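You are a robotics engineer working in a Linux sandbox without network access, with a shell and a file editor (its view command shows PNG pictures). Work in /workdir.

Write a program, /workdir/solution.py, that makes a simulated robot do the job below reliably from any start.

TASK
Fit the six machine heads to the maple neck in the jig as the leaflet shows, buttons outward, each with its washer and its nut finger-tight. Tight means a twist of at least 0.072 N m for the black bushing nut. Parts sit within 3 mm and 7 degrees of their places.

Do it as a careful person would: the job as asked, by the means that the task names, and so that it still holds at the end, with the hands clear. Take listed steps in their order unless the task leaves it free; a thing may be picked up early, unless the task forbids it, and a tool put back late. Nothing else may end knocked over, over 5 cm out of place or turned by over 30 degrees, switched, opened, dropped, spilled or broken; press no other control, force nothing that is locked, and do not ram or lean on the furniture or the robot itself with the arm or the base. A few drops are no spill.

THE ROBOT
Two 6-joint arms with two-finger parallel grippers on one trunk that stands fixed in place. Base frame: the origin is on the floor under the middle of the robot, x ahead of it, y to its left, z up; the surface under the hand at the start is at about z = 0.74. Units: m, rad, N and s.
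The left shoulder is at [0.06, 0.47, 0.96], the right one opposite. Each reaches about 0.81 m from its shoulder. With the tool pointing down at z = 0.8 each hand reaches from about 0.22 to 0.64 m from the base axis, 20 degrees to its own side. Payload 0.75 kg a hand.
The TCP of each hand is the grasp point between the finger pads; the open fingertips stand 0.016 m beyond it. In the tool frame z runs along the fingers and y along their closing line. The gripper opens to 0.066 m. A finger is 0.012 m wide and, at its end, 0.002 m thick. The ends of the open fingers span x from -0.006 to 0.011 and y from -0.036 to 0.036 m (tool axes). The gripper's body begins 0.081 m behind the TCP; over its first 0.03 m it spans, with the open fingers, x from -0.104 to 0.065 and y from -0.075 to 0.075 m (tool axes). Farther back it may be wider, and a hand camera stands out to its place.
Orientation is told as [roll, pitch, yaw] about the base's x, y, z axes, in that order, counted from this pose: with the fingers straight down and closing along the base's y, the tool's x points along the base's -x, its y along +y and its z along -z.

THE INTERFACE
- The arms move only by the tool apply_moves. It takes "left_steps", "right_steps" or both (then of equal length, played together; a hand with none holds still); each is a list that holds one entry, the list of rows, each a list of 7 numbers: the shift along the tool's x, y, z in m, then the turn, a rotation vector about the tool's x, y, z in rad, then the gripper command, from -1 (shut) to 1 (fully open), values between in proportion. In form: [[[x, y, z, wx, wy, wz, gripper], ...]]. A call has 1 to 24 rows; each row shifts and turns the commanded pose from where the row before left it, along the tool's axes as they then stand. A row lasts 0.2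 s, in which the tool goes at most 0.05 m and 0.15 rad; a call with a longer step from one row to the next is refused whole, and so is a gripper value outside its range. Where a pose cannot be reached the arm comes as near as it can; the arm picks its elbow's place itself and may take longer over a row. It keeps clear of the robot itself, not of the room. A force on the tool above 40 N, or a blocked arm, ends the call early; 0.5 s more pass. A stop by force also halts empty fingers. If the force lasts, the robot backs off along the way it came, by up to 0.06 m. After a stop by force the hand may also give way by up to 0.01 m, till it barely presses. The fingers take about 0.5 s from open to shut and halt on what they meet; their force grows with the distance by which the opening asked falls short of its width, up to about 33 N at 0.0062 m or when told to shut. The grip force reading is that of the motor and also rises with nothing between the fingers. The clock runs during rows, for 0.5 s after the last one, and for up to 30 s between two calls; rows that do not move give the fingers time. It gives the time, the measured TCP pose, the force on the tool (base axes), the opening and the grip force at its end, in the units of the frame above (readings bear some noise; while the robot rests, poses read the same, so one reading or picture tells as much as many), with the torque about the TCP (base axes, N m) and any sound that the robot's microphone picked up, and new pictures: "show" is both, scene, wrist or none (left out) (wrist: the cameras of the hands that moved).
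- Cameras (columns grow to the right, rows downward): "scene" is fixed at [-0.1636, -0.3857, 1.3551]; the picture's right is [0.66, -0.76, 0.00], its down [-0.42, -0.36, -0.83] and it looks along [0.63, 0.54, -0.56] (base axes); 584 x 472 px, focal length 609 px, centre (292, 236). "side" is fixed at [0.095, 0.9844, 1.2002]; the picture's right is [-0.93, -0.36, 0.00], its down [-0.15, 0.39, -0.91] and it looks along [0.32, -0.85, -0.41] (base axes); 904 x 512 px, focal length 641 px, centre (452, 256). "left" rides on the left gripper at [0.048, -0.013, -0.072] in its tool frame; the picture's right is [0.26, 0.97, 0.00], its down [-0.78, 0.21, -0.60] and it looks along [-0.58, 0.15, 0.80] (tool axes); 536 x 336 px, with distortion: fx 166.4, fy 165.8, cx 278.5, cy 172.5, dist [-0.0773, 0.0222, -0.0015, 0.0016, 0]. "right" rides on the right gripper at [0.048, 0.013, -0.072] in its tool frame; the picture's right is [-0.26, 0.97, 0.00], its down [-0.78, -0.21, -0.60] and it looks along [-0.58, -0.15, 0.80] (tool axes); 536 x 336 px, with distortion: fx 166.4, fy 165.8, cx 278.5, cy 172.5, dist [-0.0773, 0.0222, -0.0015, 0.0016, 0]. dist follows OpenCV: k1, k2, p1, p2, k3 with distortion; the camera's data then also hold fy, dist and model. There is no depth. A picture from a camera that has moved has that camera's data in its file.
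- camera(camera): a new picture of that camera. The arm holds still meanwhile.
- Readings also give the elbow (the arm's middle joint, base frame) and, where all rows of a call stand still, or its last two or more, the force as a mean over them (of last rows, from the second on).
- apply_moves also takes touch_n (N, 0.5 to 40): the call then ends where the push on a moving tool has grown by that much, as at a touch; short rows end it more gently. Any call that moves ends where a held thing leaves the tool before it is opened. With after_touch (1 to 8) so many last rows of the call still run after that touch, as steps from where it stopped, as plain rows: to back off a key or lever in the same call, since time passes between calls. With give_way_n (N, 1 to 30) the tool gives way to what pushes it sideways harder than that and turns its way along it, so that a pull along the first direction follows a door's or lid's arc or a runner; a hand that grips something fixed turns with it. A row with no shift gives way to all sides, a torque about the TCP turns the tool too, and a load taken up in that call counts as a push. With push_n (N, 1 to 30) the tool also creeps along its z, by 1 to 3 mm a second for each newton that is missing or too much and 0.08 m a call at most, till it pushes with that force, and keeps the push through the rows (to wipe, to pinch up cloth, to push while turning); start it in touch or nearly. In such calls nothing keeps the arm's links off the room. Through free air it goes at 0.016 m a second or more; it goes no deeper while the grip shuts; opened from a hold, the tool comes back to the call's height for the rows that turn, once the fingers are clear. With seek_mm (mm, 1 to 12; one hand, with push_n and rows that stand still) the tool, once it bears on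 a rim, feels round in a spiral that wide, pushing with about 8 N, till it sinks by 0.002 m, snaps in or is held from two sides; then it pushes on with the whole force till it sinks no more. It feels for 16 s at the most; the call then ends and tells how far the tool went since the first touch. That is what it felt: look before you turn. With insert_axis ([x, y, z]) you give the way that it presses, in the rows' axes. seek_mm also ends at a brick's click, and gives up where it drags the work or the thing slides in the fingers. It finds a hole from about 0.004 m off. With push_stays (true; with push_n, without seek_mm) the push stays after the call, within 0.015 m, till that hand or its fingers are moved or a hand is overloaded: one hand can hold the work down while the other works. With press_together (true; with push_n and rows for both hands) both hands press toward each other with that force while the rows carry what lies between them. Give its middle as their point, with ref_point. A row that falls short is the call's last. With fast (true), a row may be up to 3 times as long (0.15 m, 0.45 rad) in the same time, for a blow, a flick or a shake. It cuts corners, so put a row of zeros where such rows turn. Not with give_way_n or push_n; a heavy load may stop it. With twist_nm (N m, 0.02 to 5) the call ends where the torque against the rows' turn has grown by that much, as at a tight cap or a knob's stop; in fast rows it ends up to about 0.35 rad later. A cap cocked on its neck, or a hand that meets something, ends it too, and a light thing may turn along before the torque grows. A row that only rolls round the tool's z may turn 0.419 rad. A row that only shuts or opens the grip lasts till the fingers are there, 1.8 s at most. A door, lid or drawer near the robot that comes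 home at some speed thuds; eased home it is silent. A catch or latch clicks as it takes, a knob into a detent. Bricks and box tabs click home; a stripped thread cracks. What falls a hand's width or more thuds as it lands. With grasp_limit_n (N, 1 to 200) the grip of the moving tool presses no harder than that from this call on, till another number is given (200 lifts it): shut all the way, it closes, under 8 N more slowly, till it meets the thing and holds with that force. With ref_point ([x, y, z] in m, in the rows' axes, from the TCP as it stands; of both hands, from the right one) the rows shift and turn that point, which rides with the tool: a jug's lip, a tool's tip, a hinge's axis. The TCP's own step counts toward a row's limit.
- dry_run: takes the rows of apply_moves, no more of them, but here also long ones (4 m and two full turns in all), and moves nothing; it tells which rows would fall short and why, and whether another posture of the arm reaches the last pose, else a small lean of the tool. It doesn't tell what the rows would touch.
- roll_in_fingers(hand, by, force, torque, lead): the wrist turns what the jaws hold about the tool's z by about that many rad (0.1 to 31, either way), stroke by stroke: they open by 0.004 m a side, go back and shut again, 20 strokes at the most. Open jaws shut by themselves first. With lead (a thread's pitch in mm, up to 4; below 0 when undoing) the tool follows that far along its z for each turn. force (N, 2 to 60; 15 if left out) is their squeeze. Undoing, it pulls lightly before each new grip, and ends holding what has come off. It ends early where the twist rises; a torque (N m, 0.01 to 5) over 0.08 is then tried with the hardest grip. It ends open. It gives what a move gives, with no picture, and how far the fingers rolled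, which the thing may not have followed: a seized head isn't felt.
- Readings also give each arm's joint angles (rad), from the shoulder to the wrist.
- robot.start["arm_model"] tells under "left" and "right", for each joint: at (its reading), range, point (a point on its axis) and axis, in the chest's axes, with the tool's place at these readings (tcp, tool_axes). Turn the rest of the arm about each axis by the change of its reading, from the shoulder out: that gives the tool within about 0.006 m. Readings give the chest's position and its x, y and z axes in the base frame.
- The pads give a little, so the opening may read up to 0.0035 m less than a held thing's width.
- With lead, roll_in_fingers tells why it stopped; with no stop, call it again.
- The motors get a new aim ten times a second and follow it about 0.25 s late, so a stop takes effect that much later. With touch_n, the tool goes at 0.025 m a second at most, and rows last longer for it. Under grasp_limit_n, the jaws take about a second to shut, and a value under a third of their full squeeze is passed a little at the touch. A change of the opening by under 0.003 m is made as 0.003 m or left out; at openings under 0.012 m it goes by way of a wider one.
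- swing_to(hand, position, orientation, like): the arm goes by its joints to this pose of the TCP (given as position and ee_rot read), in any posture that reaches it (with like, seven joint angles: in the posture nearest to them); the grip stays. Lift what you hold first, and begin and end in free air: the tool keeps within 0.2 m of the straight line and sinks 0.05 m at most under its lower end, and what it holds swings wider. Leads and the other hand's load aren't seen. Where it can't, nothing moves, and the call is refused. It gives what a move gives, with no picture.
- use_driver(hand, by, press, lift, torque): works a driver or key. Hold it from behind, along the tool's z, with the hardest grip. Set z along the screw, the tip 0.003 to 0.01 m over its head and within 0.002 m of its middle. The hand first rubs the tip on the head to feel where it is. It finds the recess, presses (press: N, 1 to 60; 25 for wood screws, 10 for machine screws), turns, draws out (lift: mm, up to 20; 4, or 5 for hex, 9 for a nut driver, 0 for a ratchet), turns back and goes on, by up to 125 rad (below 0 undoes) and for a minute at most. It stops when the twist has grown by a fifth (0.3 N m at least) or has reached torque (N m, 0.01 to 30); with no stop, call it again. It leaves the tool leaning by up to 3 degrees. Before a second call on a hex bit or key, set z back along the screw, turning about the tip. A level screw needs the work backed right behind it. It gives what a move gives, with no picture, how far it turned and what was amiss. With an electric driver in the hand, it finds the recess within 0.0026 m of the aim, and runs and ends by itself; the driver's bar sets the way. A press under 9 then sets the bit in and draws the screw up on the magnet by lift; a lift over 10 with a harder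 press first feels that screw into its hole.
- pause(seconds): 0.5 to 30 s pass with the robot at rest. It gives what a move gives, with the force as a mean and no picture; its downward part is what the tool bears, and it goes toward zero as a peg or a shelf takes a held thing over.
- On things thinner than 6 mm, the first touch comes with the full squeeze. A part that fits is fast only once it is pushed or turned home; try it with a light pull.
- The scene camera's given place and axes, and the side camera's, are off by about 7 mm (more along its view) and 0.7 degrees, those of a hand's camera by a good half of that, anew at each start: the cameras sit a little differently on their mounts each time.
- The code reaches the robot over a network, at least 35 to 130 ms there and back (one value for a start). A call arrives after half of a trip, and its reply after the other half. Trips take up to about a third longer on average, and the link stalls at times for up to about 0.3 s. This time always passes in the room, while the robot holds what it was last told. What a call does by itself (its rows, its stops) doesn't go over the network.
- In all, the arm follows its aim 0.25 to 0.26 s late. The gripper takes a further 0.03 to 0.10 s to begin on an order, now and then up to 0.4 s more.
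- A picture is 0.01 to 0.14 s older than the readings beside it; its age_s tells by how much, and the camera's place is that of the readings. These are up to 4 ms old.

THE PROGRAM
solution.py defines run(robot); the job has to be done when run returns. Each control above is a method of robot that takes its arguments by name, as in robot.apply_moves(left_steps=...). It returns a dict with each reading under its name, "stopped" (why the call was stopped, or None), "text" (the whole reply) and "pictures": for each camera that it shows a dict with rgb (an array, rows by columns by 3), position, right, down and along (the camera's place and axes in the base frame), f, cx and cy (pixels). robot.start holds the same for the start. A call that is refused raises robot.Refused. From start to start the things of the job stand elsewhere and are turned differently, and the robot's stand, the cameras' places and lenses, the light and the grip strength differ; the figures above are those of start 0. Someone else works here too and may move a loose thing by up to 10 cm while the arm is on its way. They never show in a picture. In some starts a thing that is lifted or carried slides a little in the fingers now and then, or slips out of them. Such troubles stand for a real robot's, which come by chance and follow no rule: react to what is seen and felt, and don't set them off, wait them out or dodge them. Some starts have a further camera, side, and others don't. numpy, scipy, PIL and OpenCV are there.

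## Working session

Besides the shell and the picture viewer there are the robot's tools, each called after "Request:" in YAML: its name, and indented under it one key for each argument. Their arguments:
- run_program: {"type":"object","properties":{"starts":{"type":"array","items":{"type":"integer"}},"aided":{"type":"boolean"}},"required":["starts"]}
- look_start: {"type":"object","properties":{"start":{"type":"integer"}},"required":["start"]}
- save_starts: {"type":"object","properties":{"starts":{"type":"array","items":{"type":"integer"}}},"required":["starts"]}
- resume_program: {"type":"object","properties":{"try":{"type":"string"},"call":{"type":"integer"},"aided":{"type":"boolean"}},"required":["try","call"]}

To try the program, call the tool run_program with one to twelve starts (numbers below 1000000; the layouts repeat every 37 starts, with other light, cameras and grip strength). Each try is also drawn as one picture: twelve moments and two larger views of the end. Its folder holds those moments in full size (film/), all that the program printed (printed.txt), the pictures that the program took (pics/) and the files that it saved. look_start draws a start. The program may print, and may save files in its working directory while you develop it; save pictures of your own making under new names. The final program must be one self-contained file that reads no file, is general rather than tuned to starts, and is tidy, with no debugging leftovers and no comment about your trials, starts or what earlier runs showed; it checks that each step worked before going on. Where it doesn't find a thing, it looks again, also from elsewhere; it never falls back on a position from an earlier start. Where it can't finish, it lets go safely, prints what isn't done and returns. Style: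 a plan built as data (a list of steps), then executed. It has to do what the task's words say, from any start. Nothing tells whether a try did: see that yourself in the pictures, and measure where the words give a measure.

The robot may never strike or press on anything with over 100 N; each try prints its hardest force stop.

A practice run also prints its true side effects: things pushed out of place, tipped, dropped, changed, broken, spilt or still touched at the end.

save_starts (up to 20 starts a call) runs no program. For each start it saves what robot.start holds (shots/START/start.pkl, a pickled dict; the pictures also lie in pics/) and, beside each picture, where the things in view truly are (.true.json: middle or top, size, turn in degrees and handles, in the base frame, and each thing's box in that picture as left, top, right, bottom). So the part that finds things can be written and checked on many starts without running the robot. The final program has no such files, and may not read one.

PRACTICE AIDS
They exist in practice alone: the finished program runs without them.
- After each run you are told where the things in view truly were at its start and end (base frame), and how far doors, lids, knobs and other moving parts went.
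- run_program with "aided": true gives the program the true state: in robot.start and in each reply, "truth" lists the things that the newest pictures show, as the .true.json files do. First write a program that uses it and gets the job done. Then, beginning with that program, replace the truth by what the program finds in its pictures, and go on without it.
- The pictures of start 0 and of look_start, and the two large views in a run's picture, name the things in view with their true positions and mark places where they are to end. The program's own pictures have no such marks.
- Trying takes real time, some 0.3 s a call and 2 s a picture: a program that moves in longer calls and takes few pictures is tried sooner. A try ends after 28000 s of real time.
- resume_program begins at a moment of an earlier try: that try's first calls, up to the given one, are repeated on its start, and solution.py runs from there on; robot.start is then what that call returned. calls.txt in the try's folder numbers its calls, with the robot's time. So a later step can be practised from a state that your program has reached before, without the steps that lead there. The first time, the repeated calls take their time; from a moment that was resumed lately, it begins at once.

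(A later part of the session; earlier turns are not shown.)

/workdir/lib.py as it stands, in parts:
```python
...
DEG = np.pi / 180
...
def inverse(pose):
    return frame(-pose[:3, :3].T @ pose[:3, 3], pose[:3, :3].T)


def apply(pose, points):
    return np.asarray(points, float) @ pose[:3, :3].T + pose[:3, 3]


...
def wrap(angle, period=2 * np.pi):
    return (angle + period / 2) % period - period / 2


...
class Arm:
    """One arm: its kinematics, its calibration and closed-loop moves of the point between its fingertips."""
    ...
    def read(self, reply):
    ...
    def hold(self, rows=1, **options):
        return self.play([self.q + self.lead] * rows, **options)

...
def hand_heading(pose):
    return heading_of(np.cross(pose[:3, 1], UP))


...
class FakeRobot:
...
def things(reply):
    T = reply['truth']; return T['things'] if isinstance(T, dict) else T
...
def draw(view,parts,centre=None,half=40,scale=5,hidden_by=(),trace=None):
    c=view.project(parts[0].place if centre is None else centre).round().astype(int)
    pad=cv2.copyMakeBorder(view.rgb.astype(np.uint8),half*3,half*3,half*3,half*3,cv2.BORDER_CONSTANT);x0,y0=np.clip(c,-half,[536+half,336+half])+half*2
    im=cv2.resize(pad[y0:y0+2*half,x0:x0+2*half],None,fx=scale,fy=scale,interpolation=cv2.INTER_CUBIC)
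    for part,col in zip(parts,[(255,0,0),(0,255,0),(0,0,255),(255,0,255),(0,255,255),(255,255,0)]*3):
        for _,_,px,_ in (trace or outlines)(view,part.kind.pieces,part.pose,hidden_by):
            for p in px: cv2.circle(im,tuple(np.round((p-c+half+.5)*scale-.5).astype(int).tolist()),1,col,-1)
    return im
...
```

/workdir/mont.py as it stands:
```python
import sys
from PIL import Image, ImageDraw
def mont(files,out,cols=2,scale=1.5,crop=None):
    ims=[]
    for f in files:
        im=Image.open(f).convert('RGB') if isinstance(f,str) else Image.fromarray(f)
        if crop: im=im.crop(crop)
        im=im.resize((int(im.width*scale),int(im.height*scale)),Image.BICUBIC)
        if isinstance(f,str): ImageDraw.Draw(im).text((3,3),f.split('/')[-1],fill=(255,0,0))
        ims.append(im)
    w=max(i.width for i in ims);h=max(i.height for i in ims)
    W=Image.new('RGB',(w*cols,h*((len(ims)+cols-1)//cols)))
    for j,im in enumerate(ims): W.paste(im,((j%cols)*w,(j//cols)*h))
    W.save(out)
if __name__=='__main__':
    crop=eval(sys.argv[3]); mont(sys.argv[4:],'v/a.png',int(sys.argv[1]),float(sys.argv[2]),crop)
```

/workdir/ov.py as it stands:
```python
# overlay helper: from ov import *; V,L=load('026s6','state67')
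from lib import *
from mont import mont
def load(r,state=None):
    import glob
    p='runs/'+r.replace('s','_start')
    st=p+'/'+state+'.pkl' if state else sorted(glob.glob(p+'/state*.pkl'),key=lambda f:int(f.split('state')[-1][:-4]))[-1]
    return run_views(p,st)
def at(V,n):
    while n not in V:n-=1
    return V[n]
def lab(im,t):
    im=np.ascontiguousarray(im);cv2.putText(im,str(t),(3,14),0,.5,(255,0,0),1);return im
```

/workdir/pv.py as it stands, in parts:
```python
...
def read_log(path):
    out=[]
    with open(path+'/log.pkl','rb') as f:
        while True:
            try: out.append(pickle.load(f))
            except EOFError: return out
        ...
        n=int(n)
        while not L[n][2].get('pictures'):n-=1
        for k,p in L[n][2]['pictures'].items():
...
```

```bash
cd /workdir; cat src/c_view.py
```

```text
# ------------------------------------------------------------------------------------------------ cameras

def finger_corners(width, side, length=0.025):
    """The corners of a finger's end piece, in the frame of the fingertips."""
    corners = []
    for back in (0.0, length):
        inner, outer = width / 2 + 0.095 * back, width / 2 + 1.65 * MM + 0.438 * back
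        corners += [[x, side * y, -back] for y in (inner, outer) for x in (4.93 * MM + 0.203 * back, -4.93 * MM - 0.351 * back)]
    return np.array(corners)


def sample(image, pixels):
    if image.ndim == 3:
        return np.stack([sample(layer, pixels) for layer in np.moveaxis(image, -1, 0)], -1)
    return map_coordinates(image, [pixels[..., 1], pixels[..., 0]], order=1, cval=np.nan)


class View:
    """A picture from a hand's camera, with the pose from which it was taken."""

    def __init__(self, picture, arm):
        self.rgb = np.asarray(picture["rgb"])
        self.focal = np.array([picture["f"], picture.get("fy", picture["f"])])
        self.centre = np.array([picture["cx"], picture["cy"]]) - 0.5
        self.dist = np.array(picture.get("dist", np.zeros(5)), float)
        self.arm, self.q, self.width = arm, arm.q.copy(), arm.width
        self.locate()

    def locate(self):
        self.pose = self.arm.camera_pose(self.q, self.arm.errors, self.arm.base)
        self.tips = self.arm.pose_at(self.q)

    @property
    @functools.lru_cache(maxsize=6)
    def tones(self):
        """Channels in which black, white, bare metal and maple stand out from the bench; a mirror may have any colour."""
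        colours = self.rgb + np.float32(12)
        red, green, blue = np.moveaxis(colours, -1, 0)
        return {"black": red, "white": blue, "steel": blue / red, "maple": (red + green) / 2, "mirror": colours}

    def clear(self):
        """1 where the fingers are not in the way, else 0."""
        mask = np.ones(self.rgb.shape[:2], np.uint8)
        for side in (-1, 1):
            shape = np.vstack([finger_corners(self.width, side, back) for back in (0.02, 0.045, 0.07)])
            cv2.fillConvexPoly(mask, cv2.convexHull(self.project(apply(self.tips, shape)).astype(np.int32)), 0)
        mask[int(0.8 * len(mask)):] = 0
        return cv2.erode(mask, np.ones((5, 5), np.uint8))

    def sees(self, points):
        ahead = (points - self.pose[:3, 3]) @ self.pose[:3, 2] > 0.02
        return ahead & (np.nan_to_num(sample(self.clear, self.project(points))) > 0.5)

    def project(self, points, pose=None):
        pose = self.pose if pose is None else pose
        local = (np.asarray(points, float) - pose[:3, 3]) @ pose[:3, :3]
        depth = np.maximum(local[..., 2], 1e-4)
        x, y = np.clip(local[..., 0] / depth, -9, 9), np.clip(local[..., 1] / depth, -9, 9)
        k1, k2, p1, p2, k3 = self.dist
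        r2 = x * x + y * y
        scale = 1 + r2 * (k1 + r2 * (k2 + r2 * k3))
        bent = [x * scale + 2 * p1 * x * y + p2 * (r2 + 2 * x * x), y * scale + p1 * (r2 + 2 * y * y) + 2 * p2 * x * y]
        return np.clip(np.stack(bent, -1) * self.focal + self.centre, -5000, 5000)

    def from_above(self, image, xs, ys, height):
        """`image` as it lies on a level plane; rows go with `xs` and columns with `ys`."""
        x, y = np.meshgrid(xs, ys, indexing="ij")
        pixels = self.project(np.stack([x, y, np.full_like(x, height)], -1)).astype(np.float32)
        return cv2.remap(image, pixels[..., 0], pixels[..., 1], cv2.INTER_LINEAR)

    def across(self, points, tangents, outward, pose=None):
        """Where edges of a model lie in the picture, and their outward normals there."""
        pixels = self.project(points, pose)
        way = self.project(points + 1e-4 * tangents, pose) - pixels
        normals = np.c_[way[:, 1], -way[:, 0]] / (np.linalg.norm(way, axis=1, keepdims=True) + 1e-12)
        return pixels, normals * np.sign(np.sum((self.project(points + 1e-4 * outward, pose) - pixels) * normals, 1))[:, None]


def edges(image, pixels, normals, span, sign=1):
    """Near each pixel, the steepest fall of `image` along its normal (`sign` -1: rise; 0: change of colour).

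    Gives the places found, the values before and after them, and which of them are sound.
    """
    steps = np.arange(-span - 2, span + 2.01, 0.25)
    values = sample(image, pixels[:, None] + steps[None, :, None] * normals[:, None])
    sound = np.isfinite(values).reshape(len(pixels), -1).all(1)
    values = np.nan_to_num(values)
    slope = gaussian_filter1d(values, 2.5, axis=1, order=1)
    fall = -sign * slope if sign else np.linalg.norm(slope, axis=-1)
    each, peak = np.arange(len(pixels)), fall[:, 8:-8].argmax(1) + 8
    before, top, after = fall[each, peak - 1], fall[each, peak], fall[each, peak + 1]
    offset = steps[peak] + 0.25 * np.clip(0.5 * (before - after) / np.minimum(before - 2 * top + after, -1e-9), -1, 1)
    sound &= (top >= before) & (top >= after) & (top > 0)
    return pixels + offset[:, None] * normals, values[each, peak - 7], values[each, peak + 7], sound


def refine(misses, start, prior, softness, rounds=3):
    """Robust Gauss-Newton. `prior` is (centre, spread) of the parameters; gives them and their information."""
    values, (centre, spread) = np.array(start, float), prior
    for _ in range(rounds):
        miss = misses(values)
        slopes = np.array([(misses(values + step) - miss) / 1e-6 for step in 1e-6 * np.eye(len(values))]).T
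        weighted = slopes.T / (1 + (miss / softness) ** 2) / softness ** 2
        information = weighted @ slopes + np.diag(1 / np.square(spread))
        values -= np.linalg.solve(information, weighted @ miss + (values - centre) / np.square(spread))
    return values, information


# ------------------------------------------------------------------------------- the plate and calibration

PLATE_SIZE, PLATE_TOP, POCKET_SIZE = np.array([0.090, 0.140]), 0.016, np.array([0.025, 0.021])
POCKETS = [np.array([x, y, 0.0]) for x in (0.024, -0.024) for y in (-0.042, 0.0, 0.042)]


def rectangle(centre, size, count, margin):
    """Points on the sides of a level rectangle, with their outward normals."""
    points, normals = [], []
    for axis, sign, share in itertools.product((0, 1), (-1, 1), np.linspace(-1, 1, count)):
        normal, offset = np.zeros(3), np.zeros(3)
        normal[axis], offset[1 - axis] = sign, share * (size[1 - axis] / 2 - margin)
        points.append(centre + offset + normal * size[axis] / 2)
        normals.append(normal)
    return np.array(points), np.array(normals)


def plate_edges():
    rim = rectangle(np.zeros(3), PLATE_SIZE, 24, 7 * MM)
    holes = [rectangle(pocket, POCKET_SIZE, 6, 3 * MM) for pocket in POCKETS]
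    points = np.vstack([rim[0], *[hole[0] for hole in holes]]) + PLATE_TOP * UP
    return points, np.vstack([rim[1], *[-hole[1] for hole in holes]])


def spot_plate(view, xs, ys):
    """Search the stretch of bench `xs` by `ys` for the plate; gives the match's score and the plate's frame."""
    step = xs[1] - xs[0]
    flat = view.from_above(view.tones["white"] / np.percentile(view.tones["white"], 99.5), xs, ys, PLATE_TOP)
    flat = np.maximum(flat, 0.3).astype(np.float32) + np.indices(flat.shape).sum(0).astype(np.float32) % 2 * 0.02
    rows, columns = int(0.056 / step), int(0.08 / step)
    grid = np.stack(np.meshgrid(np.arange(-rows, rows + 1), np.arange(-columns, columns + 1), indexing="ij"), -1) * step
    best = (0.0, None)
    for yaw, scale in itertools.product(np.arange(-12, 13, 4) * DEG, (0.93, 1.0, 1.07)):
        local = grid @ rot_z(yaw)[:2, :2] / scale
        white = (np.abs(local) < PLATE_SIZE / 2).all(-1)
        for pocket in POCKETS:
            white &= ~(np.abs(local - pocket[:2]) < POCKET_SIZE / 2).all(-1)
        pattern = cv2.GaussianBlur(white.astype(np.float32), (0, 0), 2 * MM / step)
        _, score, _, (j, i) = cv2.minMaxLoc(cv2.matchTemplate(flat, pattern, cv2.TM_CCOEFF_NORMED))
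        if score > best[0]:
            best = (score, frame([xs[i + rows], ys[j + columns], 0], rot_z(yaw)))
    return best


def fit_plate(view, pose, spans=(6, 4, 3, 2, 2)):
    """The camera's pose from the plate's edges, with its information matrix; None if too few edges fit."""
    points, outward = plate_edges()
    for span in spans:
        pixels, normals = view.across(points, np.cross(outward, UP), outward, pose)
        found, inside, outside, sound = edges(view.tones["white"] - 12, pixels, normals, span)
        white = np.percentile(inside, 80)
        sound &= (inside > 0.7 * white) & (outside < 0.7 * inside) & (outside > 0.15 * white)
        if sound.sum() < 50:
            return None

        def misses(x):
            return np.sum((view.project(points[sound], pose @ twist(x)) - found[sound]) * normals[sound], 1) + x[6]

        spread = np.r_[[0.02] * 3, [0.01 * (7 - span)] * 3, 0.3]
        change, information = refine(misses, np.zeros(7), (np.zeros(7), spread), span / 5)
        agreeing = np.sum(np.abs(misses(change)) < 0.4)
        pose = pose @ twist(change)
    if agreeing < max(50, 0.7 * sound.sum()):
        return None
    return pose, np.linalg.inv(np.linalg.inv(information)[:6, :6] + np.diag(np.r_[[0.15 * MM] * 3, [1e-3] * 3] ** 2))


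def fit_fingers(views):
    """The camera's place on the hand, from the outline of the fingers, with its information matrix."""
    arm = views[0].arm
    mount, values = inverse(TCP_TO_TIPS) @ arm.mount, np.r_[arm.errors[6:12], 0]
    for span in (4, 3, 2, 2):
        pose, outlines = mount @ twist(values), []
        for view, side in itertools.product(views, (-1, 1)):
            corners = finger_corners(view.width, side)
            hull = cv2.convexHull(view.project(corners, pose).astype(np.float32), returnPoints=False).ravel()
            for i, j in zip(hull, np.roll(hull, -1)):
                if min(i, j) < 4:
                    points = np.linspace(corners[i], corners[j], 14)[1:-1]
                    tangents = np.tile(unit(corners[j] - corners[i]), (12, 1))
                    pixels, normals = view.across(points, tangents, points - corners.mean(0), pose)
                    found, inside, outside, sound = edges(view.rgb.max(2).astype(np.float32), pixels, normals, span, -1)
                    sound &= (inside < 85) & (outside - inside > 45)
                    outlines.append((points[sound], found[sound], normals[sound]))
        points, found, normals = map(np.vstack, zip(*outlines))

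        def misses(x):
            return np.sum((views[0].project(points, mount @ twist(x)) - found) * normals, 1) + x[6]

        values, information = refine(misses, values, (np.zeros(7), np.r_[[0.01] * 3, [0.02] * 3, 0.1]), span / 5)
    spread = np.linalg.inv(information)[:6, :6] + np.diag(np.r_[[0.15 * MM] * 3, [2e-3] * 3] ** 2)
    return values[:6], np.linalg.inv(spread)


ERROR_SPREAD = np.r_[[0.015] * 3, [0.04] * 3, [6 * MM] * 3, [0.008] * 3, [0.7 * MM] * 3, [0.006, 0.006, 0.001]]


def calibrate(arms, sightings, mounts):
    """Fit the jig's place and both arms' errors to the `sightings` of the plate and the `mounts` seen."""
    roots = [np.linalg.cholesky(information).T for _, _, information in sightings]

    def unpack(x):
        return inverse(frame(x[:3], rot_z(x[3]))), {arm: x[4 + 18 * i:22 + 18 * i] for i, arm in enumerate(arms)}

    def misses(x):
        base, errors = unpack(x)
        parts = [root @ untwist(inverse(pose) @ view.arm.camera_pose(view.q, errors[view.arm], base))
                 for root, (view, pose, _) in zip(roots, sightings)]
        parts += [np.linalg.cholesky(information).T @ (errors[arm][6:12] - mount) for arm, (mount, information) in mounts.items()]
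        return np.concatenate([*parts, *[errors[arm] / ERROR_SPREAD for arm in arms], [(x[2] - BENCH_Z) / (2 * MM)]])

    jig = inverse(arms[0].base)
    start = np.concatenate([jig[:3, 3], [heading_of(jig[:, 0])], *[arm.errors for arm in arms]])
    for softness in (30.0, 3.0):
        start, _ = refine(misses, start, (start, np.ones(len(start))), softness)
    base, errors = unpack(start)
    for arm in arms:
        arm.base, arm.errors = base, errors[arm]
```

```bash
cd /workdir && cat > t22.py <<'E'
import re,sys
for s in (1,2,7,9,10,12,17,20,25,32,36):
    out=[];cur=''
    for l in open(f'runs/026_start{s}/printed.txt'):
        l=l.strip()
        if '== lay' in l:break
        m=re.match(r'\[(\d+)\] +(.*)',l)
        if not m:continue
        n,t=m.groups()
        if t.startswith('carry'):
            w=t.split();cur=f"s{s} {w[4][0]} t{w[5]} h{(int(w[6])+int(w[7]))%360}";relay='12.0]' not in t
        elif relay if 'relay' in dir() else True: continue
        elif t.startswith('in hand'):
            x=re.match(r'in hand \[(.*?)\] \[(.*?)\] (\S+)',t);v=[float(a) for a in x[1].split(',')];r=[float(a) for a in x[2].split()]
            cur+=f" |{n} dx{v[0]:.1f} dz{v[2]:.0f} yaw{r[2]:.0f} q{x[3]}"
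        elif t.startswith('above'):
            v=eval(t[6:]);cur+=f" A({v[0]:.1f},{v[1]:.1f})"
        elif t.startswith('down'):
            v=eval(t[5:]);cur+=f" D({v[0]:.1f},{v[1]:.1f},{v[2]:.1f})"
        elif t.startswith('wiggled'):
            v=eval(t[8:]);cur+=f" w{v[2]:.1f}"
        elif t.startswith('seated'):
            x=re.search(r'\], (\S+), (\d+)\)',t);z=re.search(r', ([\d.]+)\], ',t)
            print(cur,'=>',z[1],x[1],x[2])
E
python3 t22.py
```

```text
s1 l t24 h327 |83 dx0.2 dz-0 yaw-0 q0.81 A(-0.4,0.1) D(1.3,-0.7,3.2) w0.5 => 34.5 -90.0 0
s1 l t18 h323 |104 dx5.4 dz7 yaw-1 q0.61 A(0.4,0.2) D(0.6,-0.8,-0.1) => 34.5 -89.0 0
s1 l t6 h291 |129 dx-1.5 dz0 yaw-0 q0.53 A(-0.4,0.6) D(-0.4,1.4,0.4) => 34.5 -89.0 0
s1 l t18 h280 |157 dx0.1 dz0 yaw1 q0.88 A(0.1,-0.0) D(-1.0,1.2,-0.1) => 34.5 91.0 0
s1 l t6 h281 |178 dx0.8 dz0 yaw1 q0.73 A(0.0,0.2) D(-0.0,0.5,-0.3) => 34.5 90.0 0
s1 l t0 h288 |201 dx0.0 dz0 yaw0 q0.73 A(-0.0,0.4) D(-0.2,0.3,-0.8) => 34.5 91.0 0
s2 l t24 h314 |52 dx0.4 dz0 yaw-1 q0.81 A(-0.0,-0.3) D(0.9,-1.2,-0.3) => 34.8 -90.0 0
s2 l t12 h315 |79 dx6.4 dz0 yaw-0 q0.65 A(-0.1,-0.1) D(0.2,-0.5,-0.2) => 34.8 -89.0 0
s2 l t6 h329 |98 dx-7.1 dz-0 yaw1 q0.72 A(-0.3,0.1) D(1.8,-1.5,3.6) w3.2 w3.1 w2.9 |111 dx8.2 dz-0 yaw2 q0.65 A(-0.2,0.4) D(1.3,-1.0,3.3) w3.5 w2.9 w3.1 => 35.8 -95.0 10
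s2 l t6 h315 |133 dx-0.8 dz0 yaw1 q0.48 A(0.3,-0.2) D(3.5,-3.4,3.8) w3.7 w3.7 w3.7 |148 dx-0.9 dz-0 yaw1 q0.55 A(0.1,0.2) D(0.4,-0.5,0.3) => 34.8 -90.0 0
s2 l t18 h314 |167 dx0.4 dz-0 yaw-0 q0.74 A(0.3,0.3) D(-1.1,1.2,2.7) w0.4 => 34.8 90.0 0
s2 l t6 h314 |191 dx0.3 dz-0 yaw0 q0.7 A(0.3,-0.0) D(-0.7,0.8,2.2) w2.1 w1.6 w1.6 => 34.8 90.0 0
s2 l t0 h282 |214 dx-0.1 dz0 yaw0 q0.77 A(0.0,0.1) D(-0.1,0.9,0.1) => 34.8 91.0 0
s7 r t36 h37 |69 dx-1.0 dz-0 yaw1 q0.87 A(-0.4,-0.3) D(0.6,0.4,0.1) => 35.3 -92.0 0
s7 r t42 h22 |110 dx-0.2 dz0 yaw1 q0.71 A(-0.8,0.1) D(1.3,0.9,3.7) w0.5 => 35.3 -88.0 0
s9 l t36 h324 |70 dx0.5 dz-0 yaw-3 q0.85 A(-0.1,-0.4) D(0.5,-0.3,1.2) => 36.0 -92.0 0
s9 l t24 h324 |95 dx-0.8 dz-0 yaw-3 q0.53 A(0.2,-0.9) D(2.3,-0.3,4.5) w4.4 w4.2 w4.7 |112 dx-0.9 dz-0 yaw-4 q0.71 A(-0.1,0.3) D(3.3,-0.3,4.2) w4.5 w4.3 w3.9 => 41.0 -89.0 12
s9 l t24 h325 |151 dx1.1 dz-0 yaw-0 q0.49 A(12.2,10.8) D(13.7,8.0,12.5) w14.2 w14.2 w14.7 |168 dx0.6 dz0 yaw-1 q0.19 A(9.5,7.6) D(10.6,8.2,13.9) w12.2 w12.1 w12.3 => 36.0 -90.0 0
s9 l t24 h326 |211 dx0.6 dz-0 yaw1 q0.6 A(-10.2,-15.0) D(-9.4,-14.8,12.2) w4.3 w4.1 w4.3 |228 dx6.5 dz0 yaw1 q0.31 A(8.0,13.6) D(10.1,15.2,0.0) => 22.0 85.0 93
s10 l t12 h310 |55 dx0.5 dz0 yaw-1 q0.47 A(-0.4,-0.1) D(0.2,-0.2,-0.1) => 36.2 -90.0 0
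s10 l t6 h314 |75 dx-7.4 dz-0 yaw-1 q0.72 A(-0.7,0.2) D(0.9,-1.4,5.2) w5.3 w5.0 w5.3 |92 dx-1.3 dz2 yaw-0 q0.71 A(0.1,-0.0) D(1.2,-1.1,3.4) w3.4 w3.2 w3.3 => 36.2 -94.0 19
s10 l t6 h309 |115 dx-0.7 dz0 yaw2 q0.43 A(-0.2,0.3) D(2.0,-2.7,5.7) w5.4 w5.2 w5.0 |127 dx-1.7 dz0 yaw2 q0.38 A(0.3,-0.2) D(1.6,-2.2,4.8) w4.4 w4.4 w4.5 => 40.2 -94.0 0
s10 l t0 h240 |152 dx0.2 dz0 yaw0 q0.68 A(0.2,-0.3) D(0.2,-0.3,0.2) => 36.2 -90.0 0
s10 l t6 h293 |178 dx0.9 dz0 yaw-0 q0.76 A(-0.0,-0.4) D(0.0,0.1,-0.3) => 36.2 90.0 0
s10 l t0 h253 |204 dx0.5 dz0 yaw1 q0.84 A(0.0,0.9) D(0.5,0.2,1.0) => 36.2 91.0 0
s10 l t0 h285 |230 dx0.0 dz0 yaw0 q0.72 A(0.2,-0.1) D(-2.9,2.7,3.8) w4.1 w4.1 w4.1 |243 dx0.2 dz0 yaw0 q0.81 A(0.1,-0.1) D(-0.3,0.3,0.1) => 36.2 91.0 0
s10 l t0 h283 |262 dx-0.8 dz0 yaw1 q0.7 A(0.1,-0.1) D(-0.2,0.7,0.2) => 36.2 91.0 0
s12 r t18 h117 |76 dx0.8 dz0 yaw-0 q0.91 A(0.1,-0.5) D(0.7,0.1,0.0) => 34.7 -91.0 0
s12 r t0 h40 |95 dx-4.2 dz-0 yaw-0 q0.61 A(1.0,1.4) D(0.6,0.5,0.3) => 34.7 -91.0 0
s12 r t6 h52 |139 dx5.3 dz4 yaw0 q0.63 A(-0.5,-0.0) D(0.6,0.4,0.1) => 34.7 -89.0 0
s12 l t36 h313 |163 dx0.6 dz-0 yaw-1 q0.96 A(-0.3,0.1) D(0.4,-0.5,-0.2) => 34.7 -89.0 0
s12 r t6 h345 |203 dx-3.5 dz4 yaw2 q0.26 A(-1.1,1.1) D(-3.1,0.9,4.1) w3.9 w3.5 w3.3 |220 dx2.9 dz2 yaw0 q0.9 A(0.9,0.2) D(0.2,0.2,1.0) => 34.7 90.0 0
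s12 l t36 h310 |249 dx-0.3 dz0 yaw-0 q0.76 A(-0.1,0.1) D(-0.6,0.9,1.0) => 34.7 90.0 0
s12 l t30 h307 |271 dx-0.6 dz0 yaw-0 q0.74 A(-0.2,0.5) D(-0.9,1.1,0.3) => 34.7 90.0 0
s17 r t18 h37 |68 dx0.1 dz-0 yaw0 q0.86 A(-0.0,-0.3) D(0.6,0.7,-0.3) => 34.7 -90.0 0
s17 l t48 h324 |88 dx6.0 dz-0 yaw0 q0.29 A(0.4,-3.4) D(0.3,-3.8,4.4) w2.3 w-1.3 => 34.7 -92.0 0
s17 l t36 h306 |118 dx-0.2 dz-0 yaw1 q0.74 A(-0.3,0.2) D(0.7,-1.3,0.8) => 34.7 -90.0 0
s17 r t12 h37 |162 dx0.4 dz-0 yaw2 q0.48 A(0.1,0.2) D(-1.5,-1.1,1.7) w-1.1 => 34.7 88.0 0
s17 l t36 h299 |190 dx-0.2 dz-0 yaw-0 q0.7 A(-0.2,0.1) D(-1.0,1.7,3.1) w0.5 => 34.7 90.0 0
s17 l t30 h292 |215 dx0.8 dz4 yaw-4 q0.75 A(-0.4,-0.3) D(-0.3,0.5,0.4) => 34.7 93.0 0
s20 l t12 h307 |79 dx4.6 dz4 yaw0 q0.6 A(-0.1,-0.2) D(0.1,-0.3,-0.2) => 34.6 -91.0 0
s20 l t6 h296 |107 dx3.0 dz2 yaw0 q0.6 A(0.0,0.4) D(0.2,-0.6,-0.0) => 34.6 -90.0 0
s20 l t0 h307 |135 dx3.3 dz4 yaw0 q0.78 A(-0.1,0.3) D(0.1,0.1,-0.1) => 38.6 -92.0 0
s20 l t6 h314 |161 dx0.2 dz-0 yaw-1 q0.69 A(-0.1,-0.4) D(-0.9,0.7,3.1) w0.1 => 34.6 91.0 0
s20 l t0 h1 |187 dx-0.2 dz-0 yaw4 q0.74 A(-0.2,0.3) D(-0.8,2.6,4.2) w4.2 w4.1 w3.8 |198 dx0.2 dz-0 yaw3 q0.72 A(0.4,-0.4) D(-0.3,-0.4,-0.1) => 34.6 90.0 0
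s20 r t0 h45 |227 dx-0.0 dz0 yaw-1 q0.72 A(0.3,-0.4) D(-1.2,-0.9,3.4) w0.4 => 34.6 90.0 0
s20 r t0 h45 |246 dx-0.9 dz0 yaw-1 q0.66 A(0.4,0.1) D(0.3,0.4,-0.1) => 34.6 89.0 0
s20 r t0 h45 |262 dx-0.5 dz-0 yaw-1 q0.72 A(0.0,0.2) D(0.4,0.0,0.1) => 34.6 90.0 0
s20 r t0 h45 |281 dx-0.4 dz-0 yaw-0 q0.86 A(0.3,-0.2) D(-1.2,-1.3,0.7) => 34.6 90.0 0
s20 r t0 h46 |299 dx-1.0 dz-0 yaw-1 q0.82 A(0.6,0.7) D(-0.1,-0.5,1.2) => 34.6 89.0 0
s20 l t0 h357 |328 dx-0.5 dz-0 yaw-1 q0.69 A(0.2,-0.0) D(-0.0,0.3,-0.1) => 34.6 90.0 0
s25 r t30 h34 |94 dx2.3 dz0 yaw-1 q0.12 A(1.9,-0.6) D(3.1,-0.1,3.6) w2.5 w2.4 w2.9 |111 dx1.3 dz0 yaw-1 q0.38 A(-1.2,-0.9) D(2.9,0.7,2.2) w1.9 w1.8 w1.9 => 34.5 -90.0 0
s25 l t36 h312 |144 dx1.6 dz0 yaw2 q0.65 A(-0.3,0.2) D(0.1,-1.3,2.6) w3.1 w3.2 w3.3 |155 dx1.9 dz2 yaw-1 q0.74 A(-0.1,-0.2) D(0.9,-1.2,0.0) => 34.5 -90.0 0
s25 l t24 h319 |174 dx0.3 dz-0 yaw-0 q0.82 A(-0.7,0.5) D(3.5,1.2,4.4) w0.4 => 34.5 -89.0 0
s25 l t36 h309 |203 dx-0.4 dz0 yaw-0 q0.8 A(0.0,0.1) D(-2.7,1.9,4.9) w4.8 w4.3 w4.2 |214 dx-0.8 dz2 yaw3 q0.69 A(0.4,0.1) D(-0.6,1.7,-0.3) => 34.5 90.0 0
s25 l t24 h329 |236 dx-1.9 dz0 yaw-0 q0.8 A(-0.3,-0.2) D(-2.0,0.6,4.5) w4.8 w1.7 w3.3 |250 dx-0.7 dz-0 yaw-3 q0.36 A(0.1,0.0) D(-1.1,0.3,4.5) w4.2 w4.0 w3.9 => 35.5 99.0 19
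s25 l t24 h313 |277 dx-1.6 dz0 yaw1 q0.56 A(-0.6,0.8) D(-1.9,0.7,3.8) w3.9 w4.0 w4.0 |294 dx-1.3 dz2 yaw3 q0.47 A(0.3,0.1) D(-1.9,1.3,2.8) w2.6 w0.9 => 34.5 90.0 0
s25 l t18 h347 |316 dx0.0 dz-0 yaw-0 q0.79 A(1.2,-0.9) D(0.7,-0.5,0.7) => 34.5 89.0 0
s32 l t12 h317 |50 dx5.5 dz4 yaw0 q0.68 A(-0.3,0.1) D(0.1,-0.2,-1.1) => 38.4 -89.0 0
s32 l t12 h310 |79 dx-2.5 dz0 yaw1 q0.26 A(-0.4,3.4) D(1.1,1.3,-0.2) => 39.4 -106.0 0
s32 l t6 h309 |107 dx4.8 dz7 yaw-0 q0.6 A(0.1,0.2) D(0.8,-0.9,3.7) w3.6 w0.4 => 34.4 -91.0 0
s32 l t0 h79 |130 dx0.2 dz-0 yaw0 q0.66 A(-0.1,-0.0) D(1.3,-0.6,3.0) w3.1 w3.1 w3.5 |144 dx-0.4 dz-0 yaw0 q0.71 A(-0.2,0.0) D(2.8,-0.8,3.8) w3.8 w3.7 w3.8 => 38.4 -89.0 0
s32 l t0 h307 |165 dx3.3 dz0 yaw-0 q0.3 A(-0.2,0.2) D(1.9,-2.0,2.5) w2.5 w2.5 w2.5 |177 dx2.7 dz0 yaw0 q0.31 A(-0.1,-0.2) D(0.6,-1.0,2.6) w2.6 w2.6 w2.6 => 38.4 -89.0 0
s32 l t6 h318 |201 dx-0.1 dz-0 yaw1 q0.7 A(0.2,0.1) D(-0.4,0.2,0.2) => 34.4 94.0 0
s32 l t0 h286 |223 dx-0.1 dz0 yaw0 q0.69 A(0.3,-0.5) D(0.2,0.2,-0.1) => 34.4 91.0 0
s36 l t48 h324 |77 dx-0.2 dz-0 yaw-2 q0.78 A(-0.5,-0.0) D(1.4,-1.1,1.0) => 35.3 -88.0 0
s36 l t36 h321 |97 dx0.2 dz0 yaw-0 q0.62 A(0.1,-0.3) D(0.1,0.1,0.2) => 35.3 -90.0 0
s36 l t30 h323 |125 dx0.3 dz0 yaw-2 q0.82 A(1.4,-0.0) D(0.0,0.3,0.4) => 35.3 -89.0 0
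s36 l t36 h314 |153 dx-0.1 dz-0 yaw-0 q0.79 A(-0.4,-0.8) D(-0.1,0.6,0.5) => 35.3 91.0 0
s36 l t30 h293 |181 dx-0.3 dz0 yaw-1 q0.72 A(-0.5,0.4) D(-3.4,1.9,4.1) w4.2 w4.2 w4.2 |198 dx-0.1 dz0 yaw-0 q0.67 A(-0.0,0.5) D(-0.3,0.8,0.3) => 35.3 92.0 0
s36 l t18 h300 |218 dx-0.4 dz0 yaw-0 q0.8 A(0.4,-0.3) D(0.1,-0.1,-0.0) => 35.3 90.0 0
```

```bash
cd /workdir && cat > t23.py <<'E'
from ov import *
# true pose of the held thing in the hand's frame, over each hold
import sys
for s in map(int,sys.argv[1:]):
    p=f'runs/026_start{s}';L=read_log(p);import glob
    d=pickle.load(open(sorted(glob.glob(p+'/state*.pkl'),key=lambda f:int(f.split('state')[-1][:-4]))[-1],'rb'));R=FakeRobot(L[0][2])
    for side,c in zip(('left','right'),d['cal']):
        a=Arm(R,side);a.errors,a.base=c[:2];hold=[];last=None
        for n,(name,kw,r) in enumerate(L):
            if n==0:continue
            a.read(r);held=r[side+'_grasp_force']>6 and 0.005<a.width<0.018
            if r.get('pictures') and side in r['pictures']:
                T=[t for t in things(r) if 'neck' not in t['name']]
                if T:
                    loc=[apply(inverse(a.pose),apply(a.base,np.array(t['centre'])+(.0007,.0045,.0003))) for t in T];i=np.argmin([np.linalg.norm(x) for x in loc])
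                    e=f"{n}:{T[i]['name'][-4:]}{np.round(loc[i]*1000).astype(int).tolist()}y{round(wrap(T[i]['yaw']*DEG-hand_heading(a.pose))/DEG)}t{T[i]['tilt']}"
                    if held:
                        if not hold:hold=[last]
                        hold.append(e)
                    else:last=e
            if not held and hold:print(s,side[0],' '.join(hold).replace(', ',','));hold=[]
E
python3 t23.py 17 25 10 36
```

```text
17 l 46:head[-7,18,-7]y-26t0 50:head[-5,16,-7]y-26t0
17 l 84:head[-12,14,6]y-54t0 88:head[4,14,13]y-48t19
17 l 114:head[-11,15,2]y-37t0 118:head[-6,14,-3]y-37t1
17 l 140:head[13,-10,-10]y140t0 144:head[12,-9,-10]y140t0
17 l 186:head[1,-16,-7]y151t0 190:head[7,-12,-12]y152t0
17 l 211:head[6,-12,-10]y159t0 215:head[7,-14,-5]y165t3
17 r 65:head[-16,-6,-2]y-127t0 68:head[-16,-6,-2]y-127t0
17 r 159:head[7,13,-11]y53t4 162:head[8,14,-11]y47t3
17 r 362:sher[3,5,-1]y32t0 365:sher[1,4,0]y20t1
17 r 397:sher[2,2,0]y66t0 400:sher[2,4,0]y66t1
17 r 428:sher[3,3,1]y67t0 431:sher[2,4,1]y67t1
17 r 456:sher[2,3,-1]y71t0 459:sher[-1,4,0]y64t2
17 r 489:sher[3,2,-1]y67t0 492:sher[1,4,0]y65t0
25 l 62:head[-14,10,7]y-47t0 66:head[-12,9,5]y-47t1 76:head[-11,9,4]y-48t3
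25 l 140:head[-13,16,4]y-41t0 144:head[-11,9,6]y-43t3 155:head[-9,9,6]y-42t5
25 l 170:head[-17,5,1]y-49t0 174:head[-15,8,1]y-50t1
25 l 199:head[4,-10,-7]y142t0 203:head[6,-15,-9]y142t1 214:head[7,-13,-9]y139t2
25 l 232:head[3,-13,-9]y122t0 236:head[8,-10,-10]y123t1 250:head[6,-12,-10]y130t3
25 l 274:head[9,-14,-10]y139t19 277:head[11,-13,-9]y139t18 294:head[10,-13,-10]y136t16
25 l 312:head[16,-4,-13]y103t0 316:head[13,-4,-11]y103t0
25 r 91:head[-10,-6,-5]y-125t9 94:head[-2,-5,19]y-109t13 111:head[-11,-7,2]y-114t12
10 l 51:head[-11,9,-5]y-40t0 55:head[-9,10,-7]y-40t0
10 l 71:head[-10,8,-7]y-43t0 75:head[-10,10,-8]y-44t0 92:head[-10,10,-8]y-45t1
10 l 112:head[-13,10,-6]y-43t19 115:head[-12,11,-7]y-40t6 127:head[-13,11,-8]y-41t2
10 l 148:head[9,7,-10]y30t0 152:head[8,12,-11]y31t0
10 l 173:head[10,-13,-10]y157t0 178:head[9,-16,-11]y157t0
10 l 200:head[-3,-13,-10]y-163t0 204:head[-3,-17,-10]y-164t0
10 l 227:head[6,-17,-6]y167t0 230:head[6,-17,-7]y166t1 243:head[6,-18,-7]y165t2
10 l 258:head[1,-13,-9]y167t0 262:head[5,-16,-10]y167t0
36 l 73:head[-8,4,1]y-54t0 77:head[-7,19,1]y-50t1
36 l 93:head[-17,15,6]y-51t0 97:head[-9,17,-1]y-51t1
36 l 121:head[-7,9,-3]y-53t0 125:head[-10,17,-2]y-51t1
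36 l 149:head[2,-7,-7]y138t0 153:head[12,-5,-14]y138t1
36 l 177:head[10,-16,-11]y159t0 181:head[10,-11,-11]y160t0 198:head[9,-11,-12]y160t1
36 l 214:head[9,-6,-11]y150t0 218:head[12,-9,-13]y150t0
```

```bash
cd /workdir && cat > t24.py <<'E'
from ov import *
ims=[]
for s,ns in ((1,(104,129,157)),(2,(79,98,191)),(9,(95,112)),(10,(55,75)),(12,(139,203)),(17,(88,162,215)),(20,(79,135,187)),(25,(94,203,236)),(32,(50,130)),(36,(181,))):
    V,L=load(f'026s{s}')
    for n in ns:
        v=at(V,n);ims.append(lab(draw(v,[],centre=apply(v.tips,[0,0,0.008]),half=60,scale=2),f'{s}:{n}'))
mont(ims,'v/a.png',6,1)
E
python3 t24.py; sed -n '/\[52\] ==/,/\[130\]/p' runs/026_start25/printed.txt | cut -c1-150
```

```text
[52] == seat machine head 1 224
[52] carry machine head 4.0 left 42 30 -72 [-186.4, 304.6, -0.3] [22.0, -42.0, 12.0]
[57]   hover [0.2, -0.6, -0.0] 0.82 0.9 ([-178.2, 321.3, 22.5], -18.0, 0)
[63]   gripped 7.8 [12.0, -0.9, 14.2]
[66]   in hand [-0.2, 0.2, -0.2] [ 1. -3.  1.] 0.79 7.8 [20.1, -38.5, 26.7] ([33.9, -40.2, 49.5], -90.0, 1)
[73]   above [-0.3, 0.3, 5.7, 0.1, 0.2, -0.2]
[74]   down [1.8, -1.0, 4.4, -0.5, -0.4, -0.0]
seat machine head 1: the left hand does not reach [ 0. -0.  0.]
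[76]   in hand [0.1, 0.1, -0.2] [-0. -0.  0.] 0.92 7.8 [-82.8, -57.8, 18.5] ([-72.6, -68.5, 40.5], -130.0, 3)
[79]   touch [1.5, -2.8, 4.0] [-0.7  1.1 -0.8]
[81] carry machine head 1.9 right 30 352 42 [-83.3, -63.0, 0.0] [22.0, -42.0, 12.0]
[86]   hover [3.4, -1.3, 0.0] 0.68 0.61 ([-73.6, -71.4, 26.5], -124.0, 9)
[92]   gripped 7.8 [9.6, 0.5, 14.8]
[94]   in hand [2.3, 0.0, 0.0] [-0.  0. -1.] 0.12 7.5 [22.4, -43.6, 30.9] ([36.9, -40.2, 34.5], -75.0, 13)
[105]   above [1.9, -0.6, 7.5, 0.1, 0.5, 0.0]
[106]   down [3.1, -0.1, 3.6, 0.6, -0.6, 0.0]
[107]   wiggled [2.4, -0.1, 2.5, 1.0, -0.6, -0.3]
[108]   wiggled [2.5, 0.0, 2.4, 0.6, -0.3, -0.4]
[109]   wiggled [0.8, 0.2, 2.9, 0.7, -0.6, -0.2]
[111]   in hand [1.3, -0.0, 0.1] [-0. -0. -1.] 0.38 7.5 [14.1, -45.8, 15.8] ([28.9, -43.1, 37.5], -79.0, 12)
[122]   above [-1.2, -0.9, 4.4, -0.3, 0.3, 0.3]
[123]   down [2.9, 0.7, 2.2, 0.5, -0.3, -0.4]
[124]   wiggled [3.0, 1.1, 1.9, 0.6, -0.7, -0.4]
[125]   wiggled [3.1, 1.4, 1.8, 0.7, -0.4, -0.3]
[126]   wiggled [3.0, 1.3, 1.9, 0.4, -0.7, -0.0]
[130]   seated? 0.84 0.54 ([34.9, -44.2, 34.5], -90.0, 0)
```

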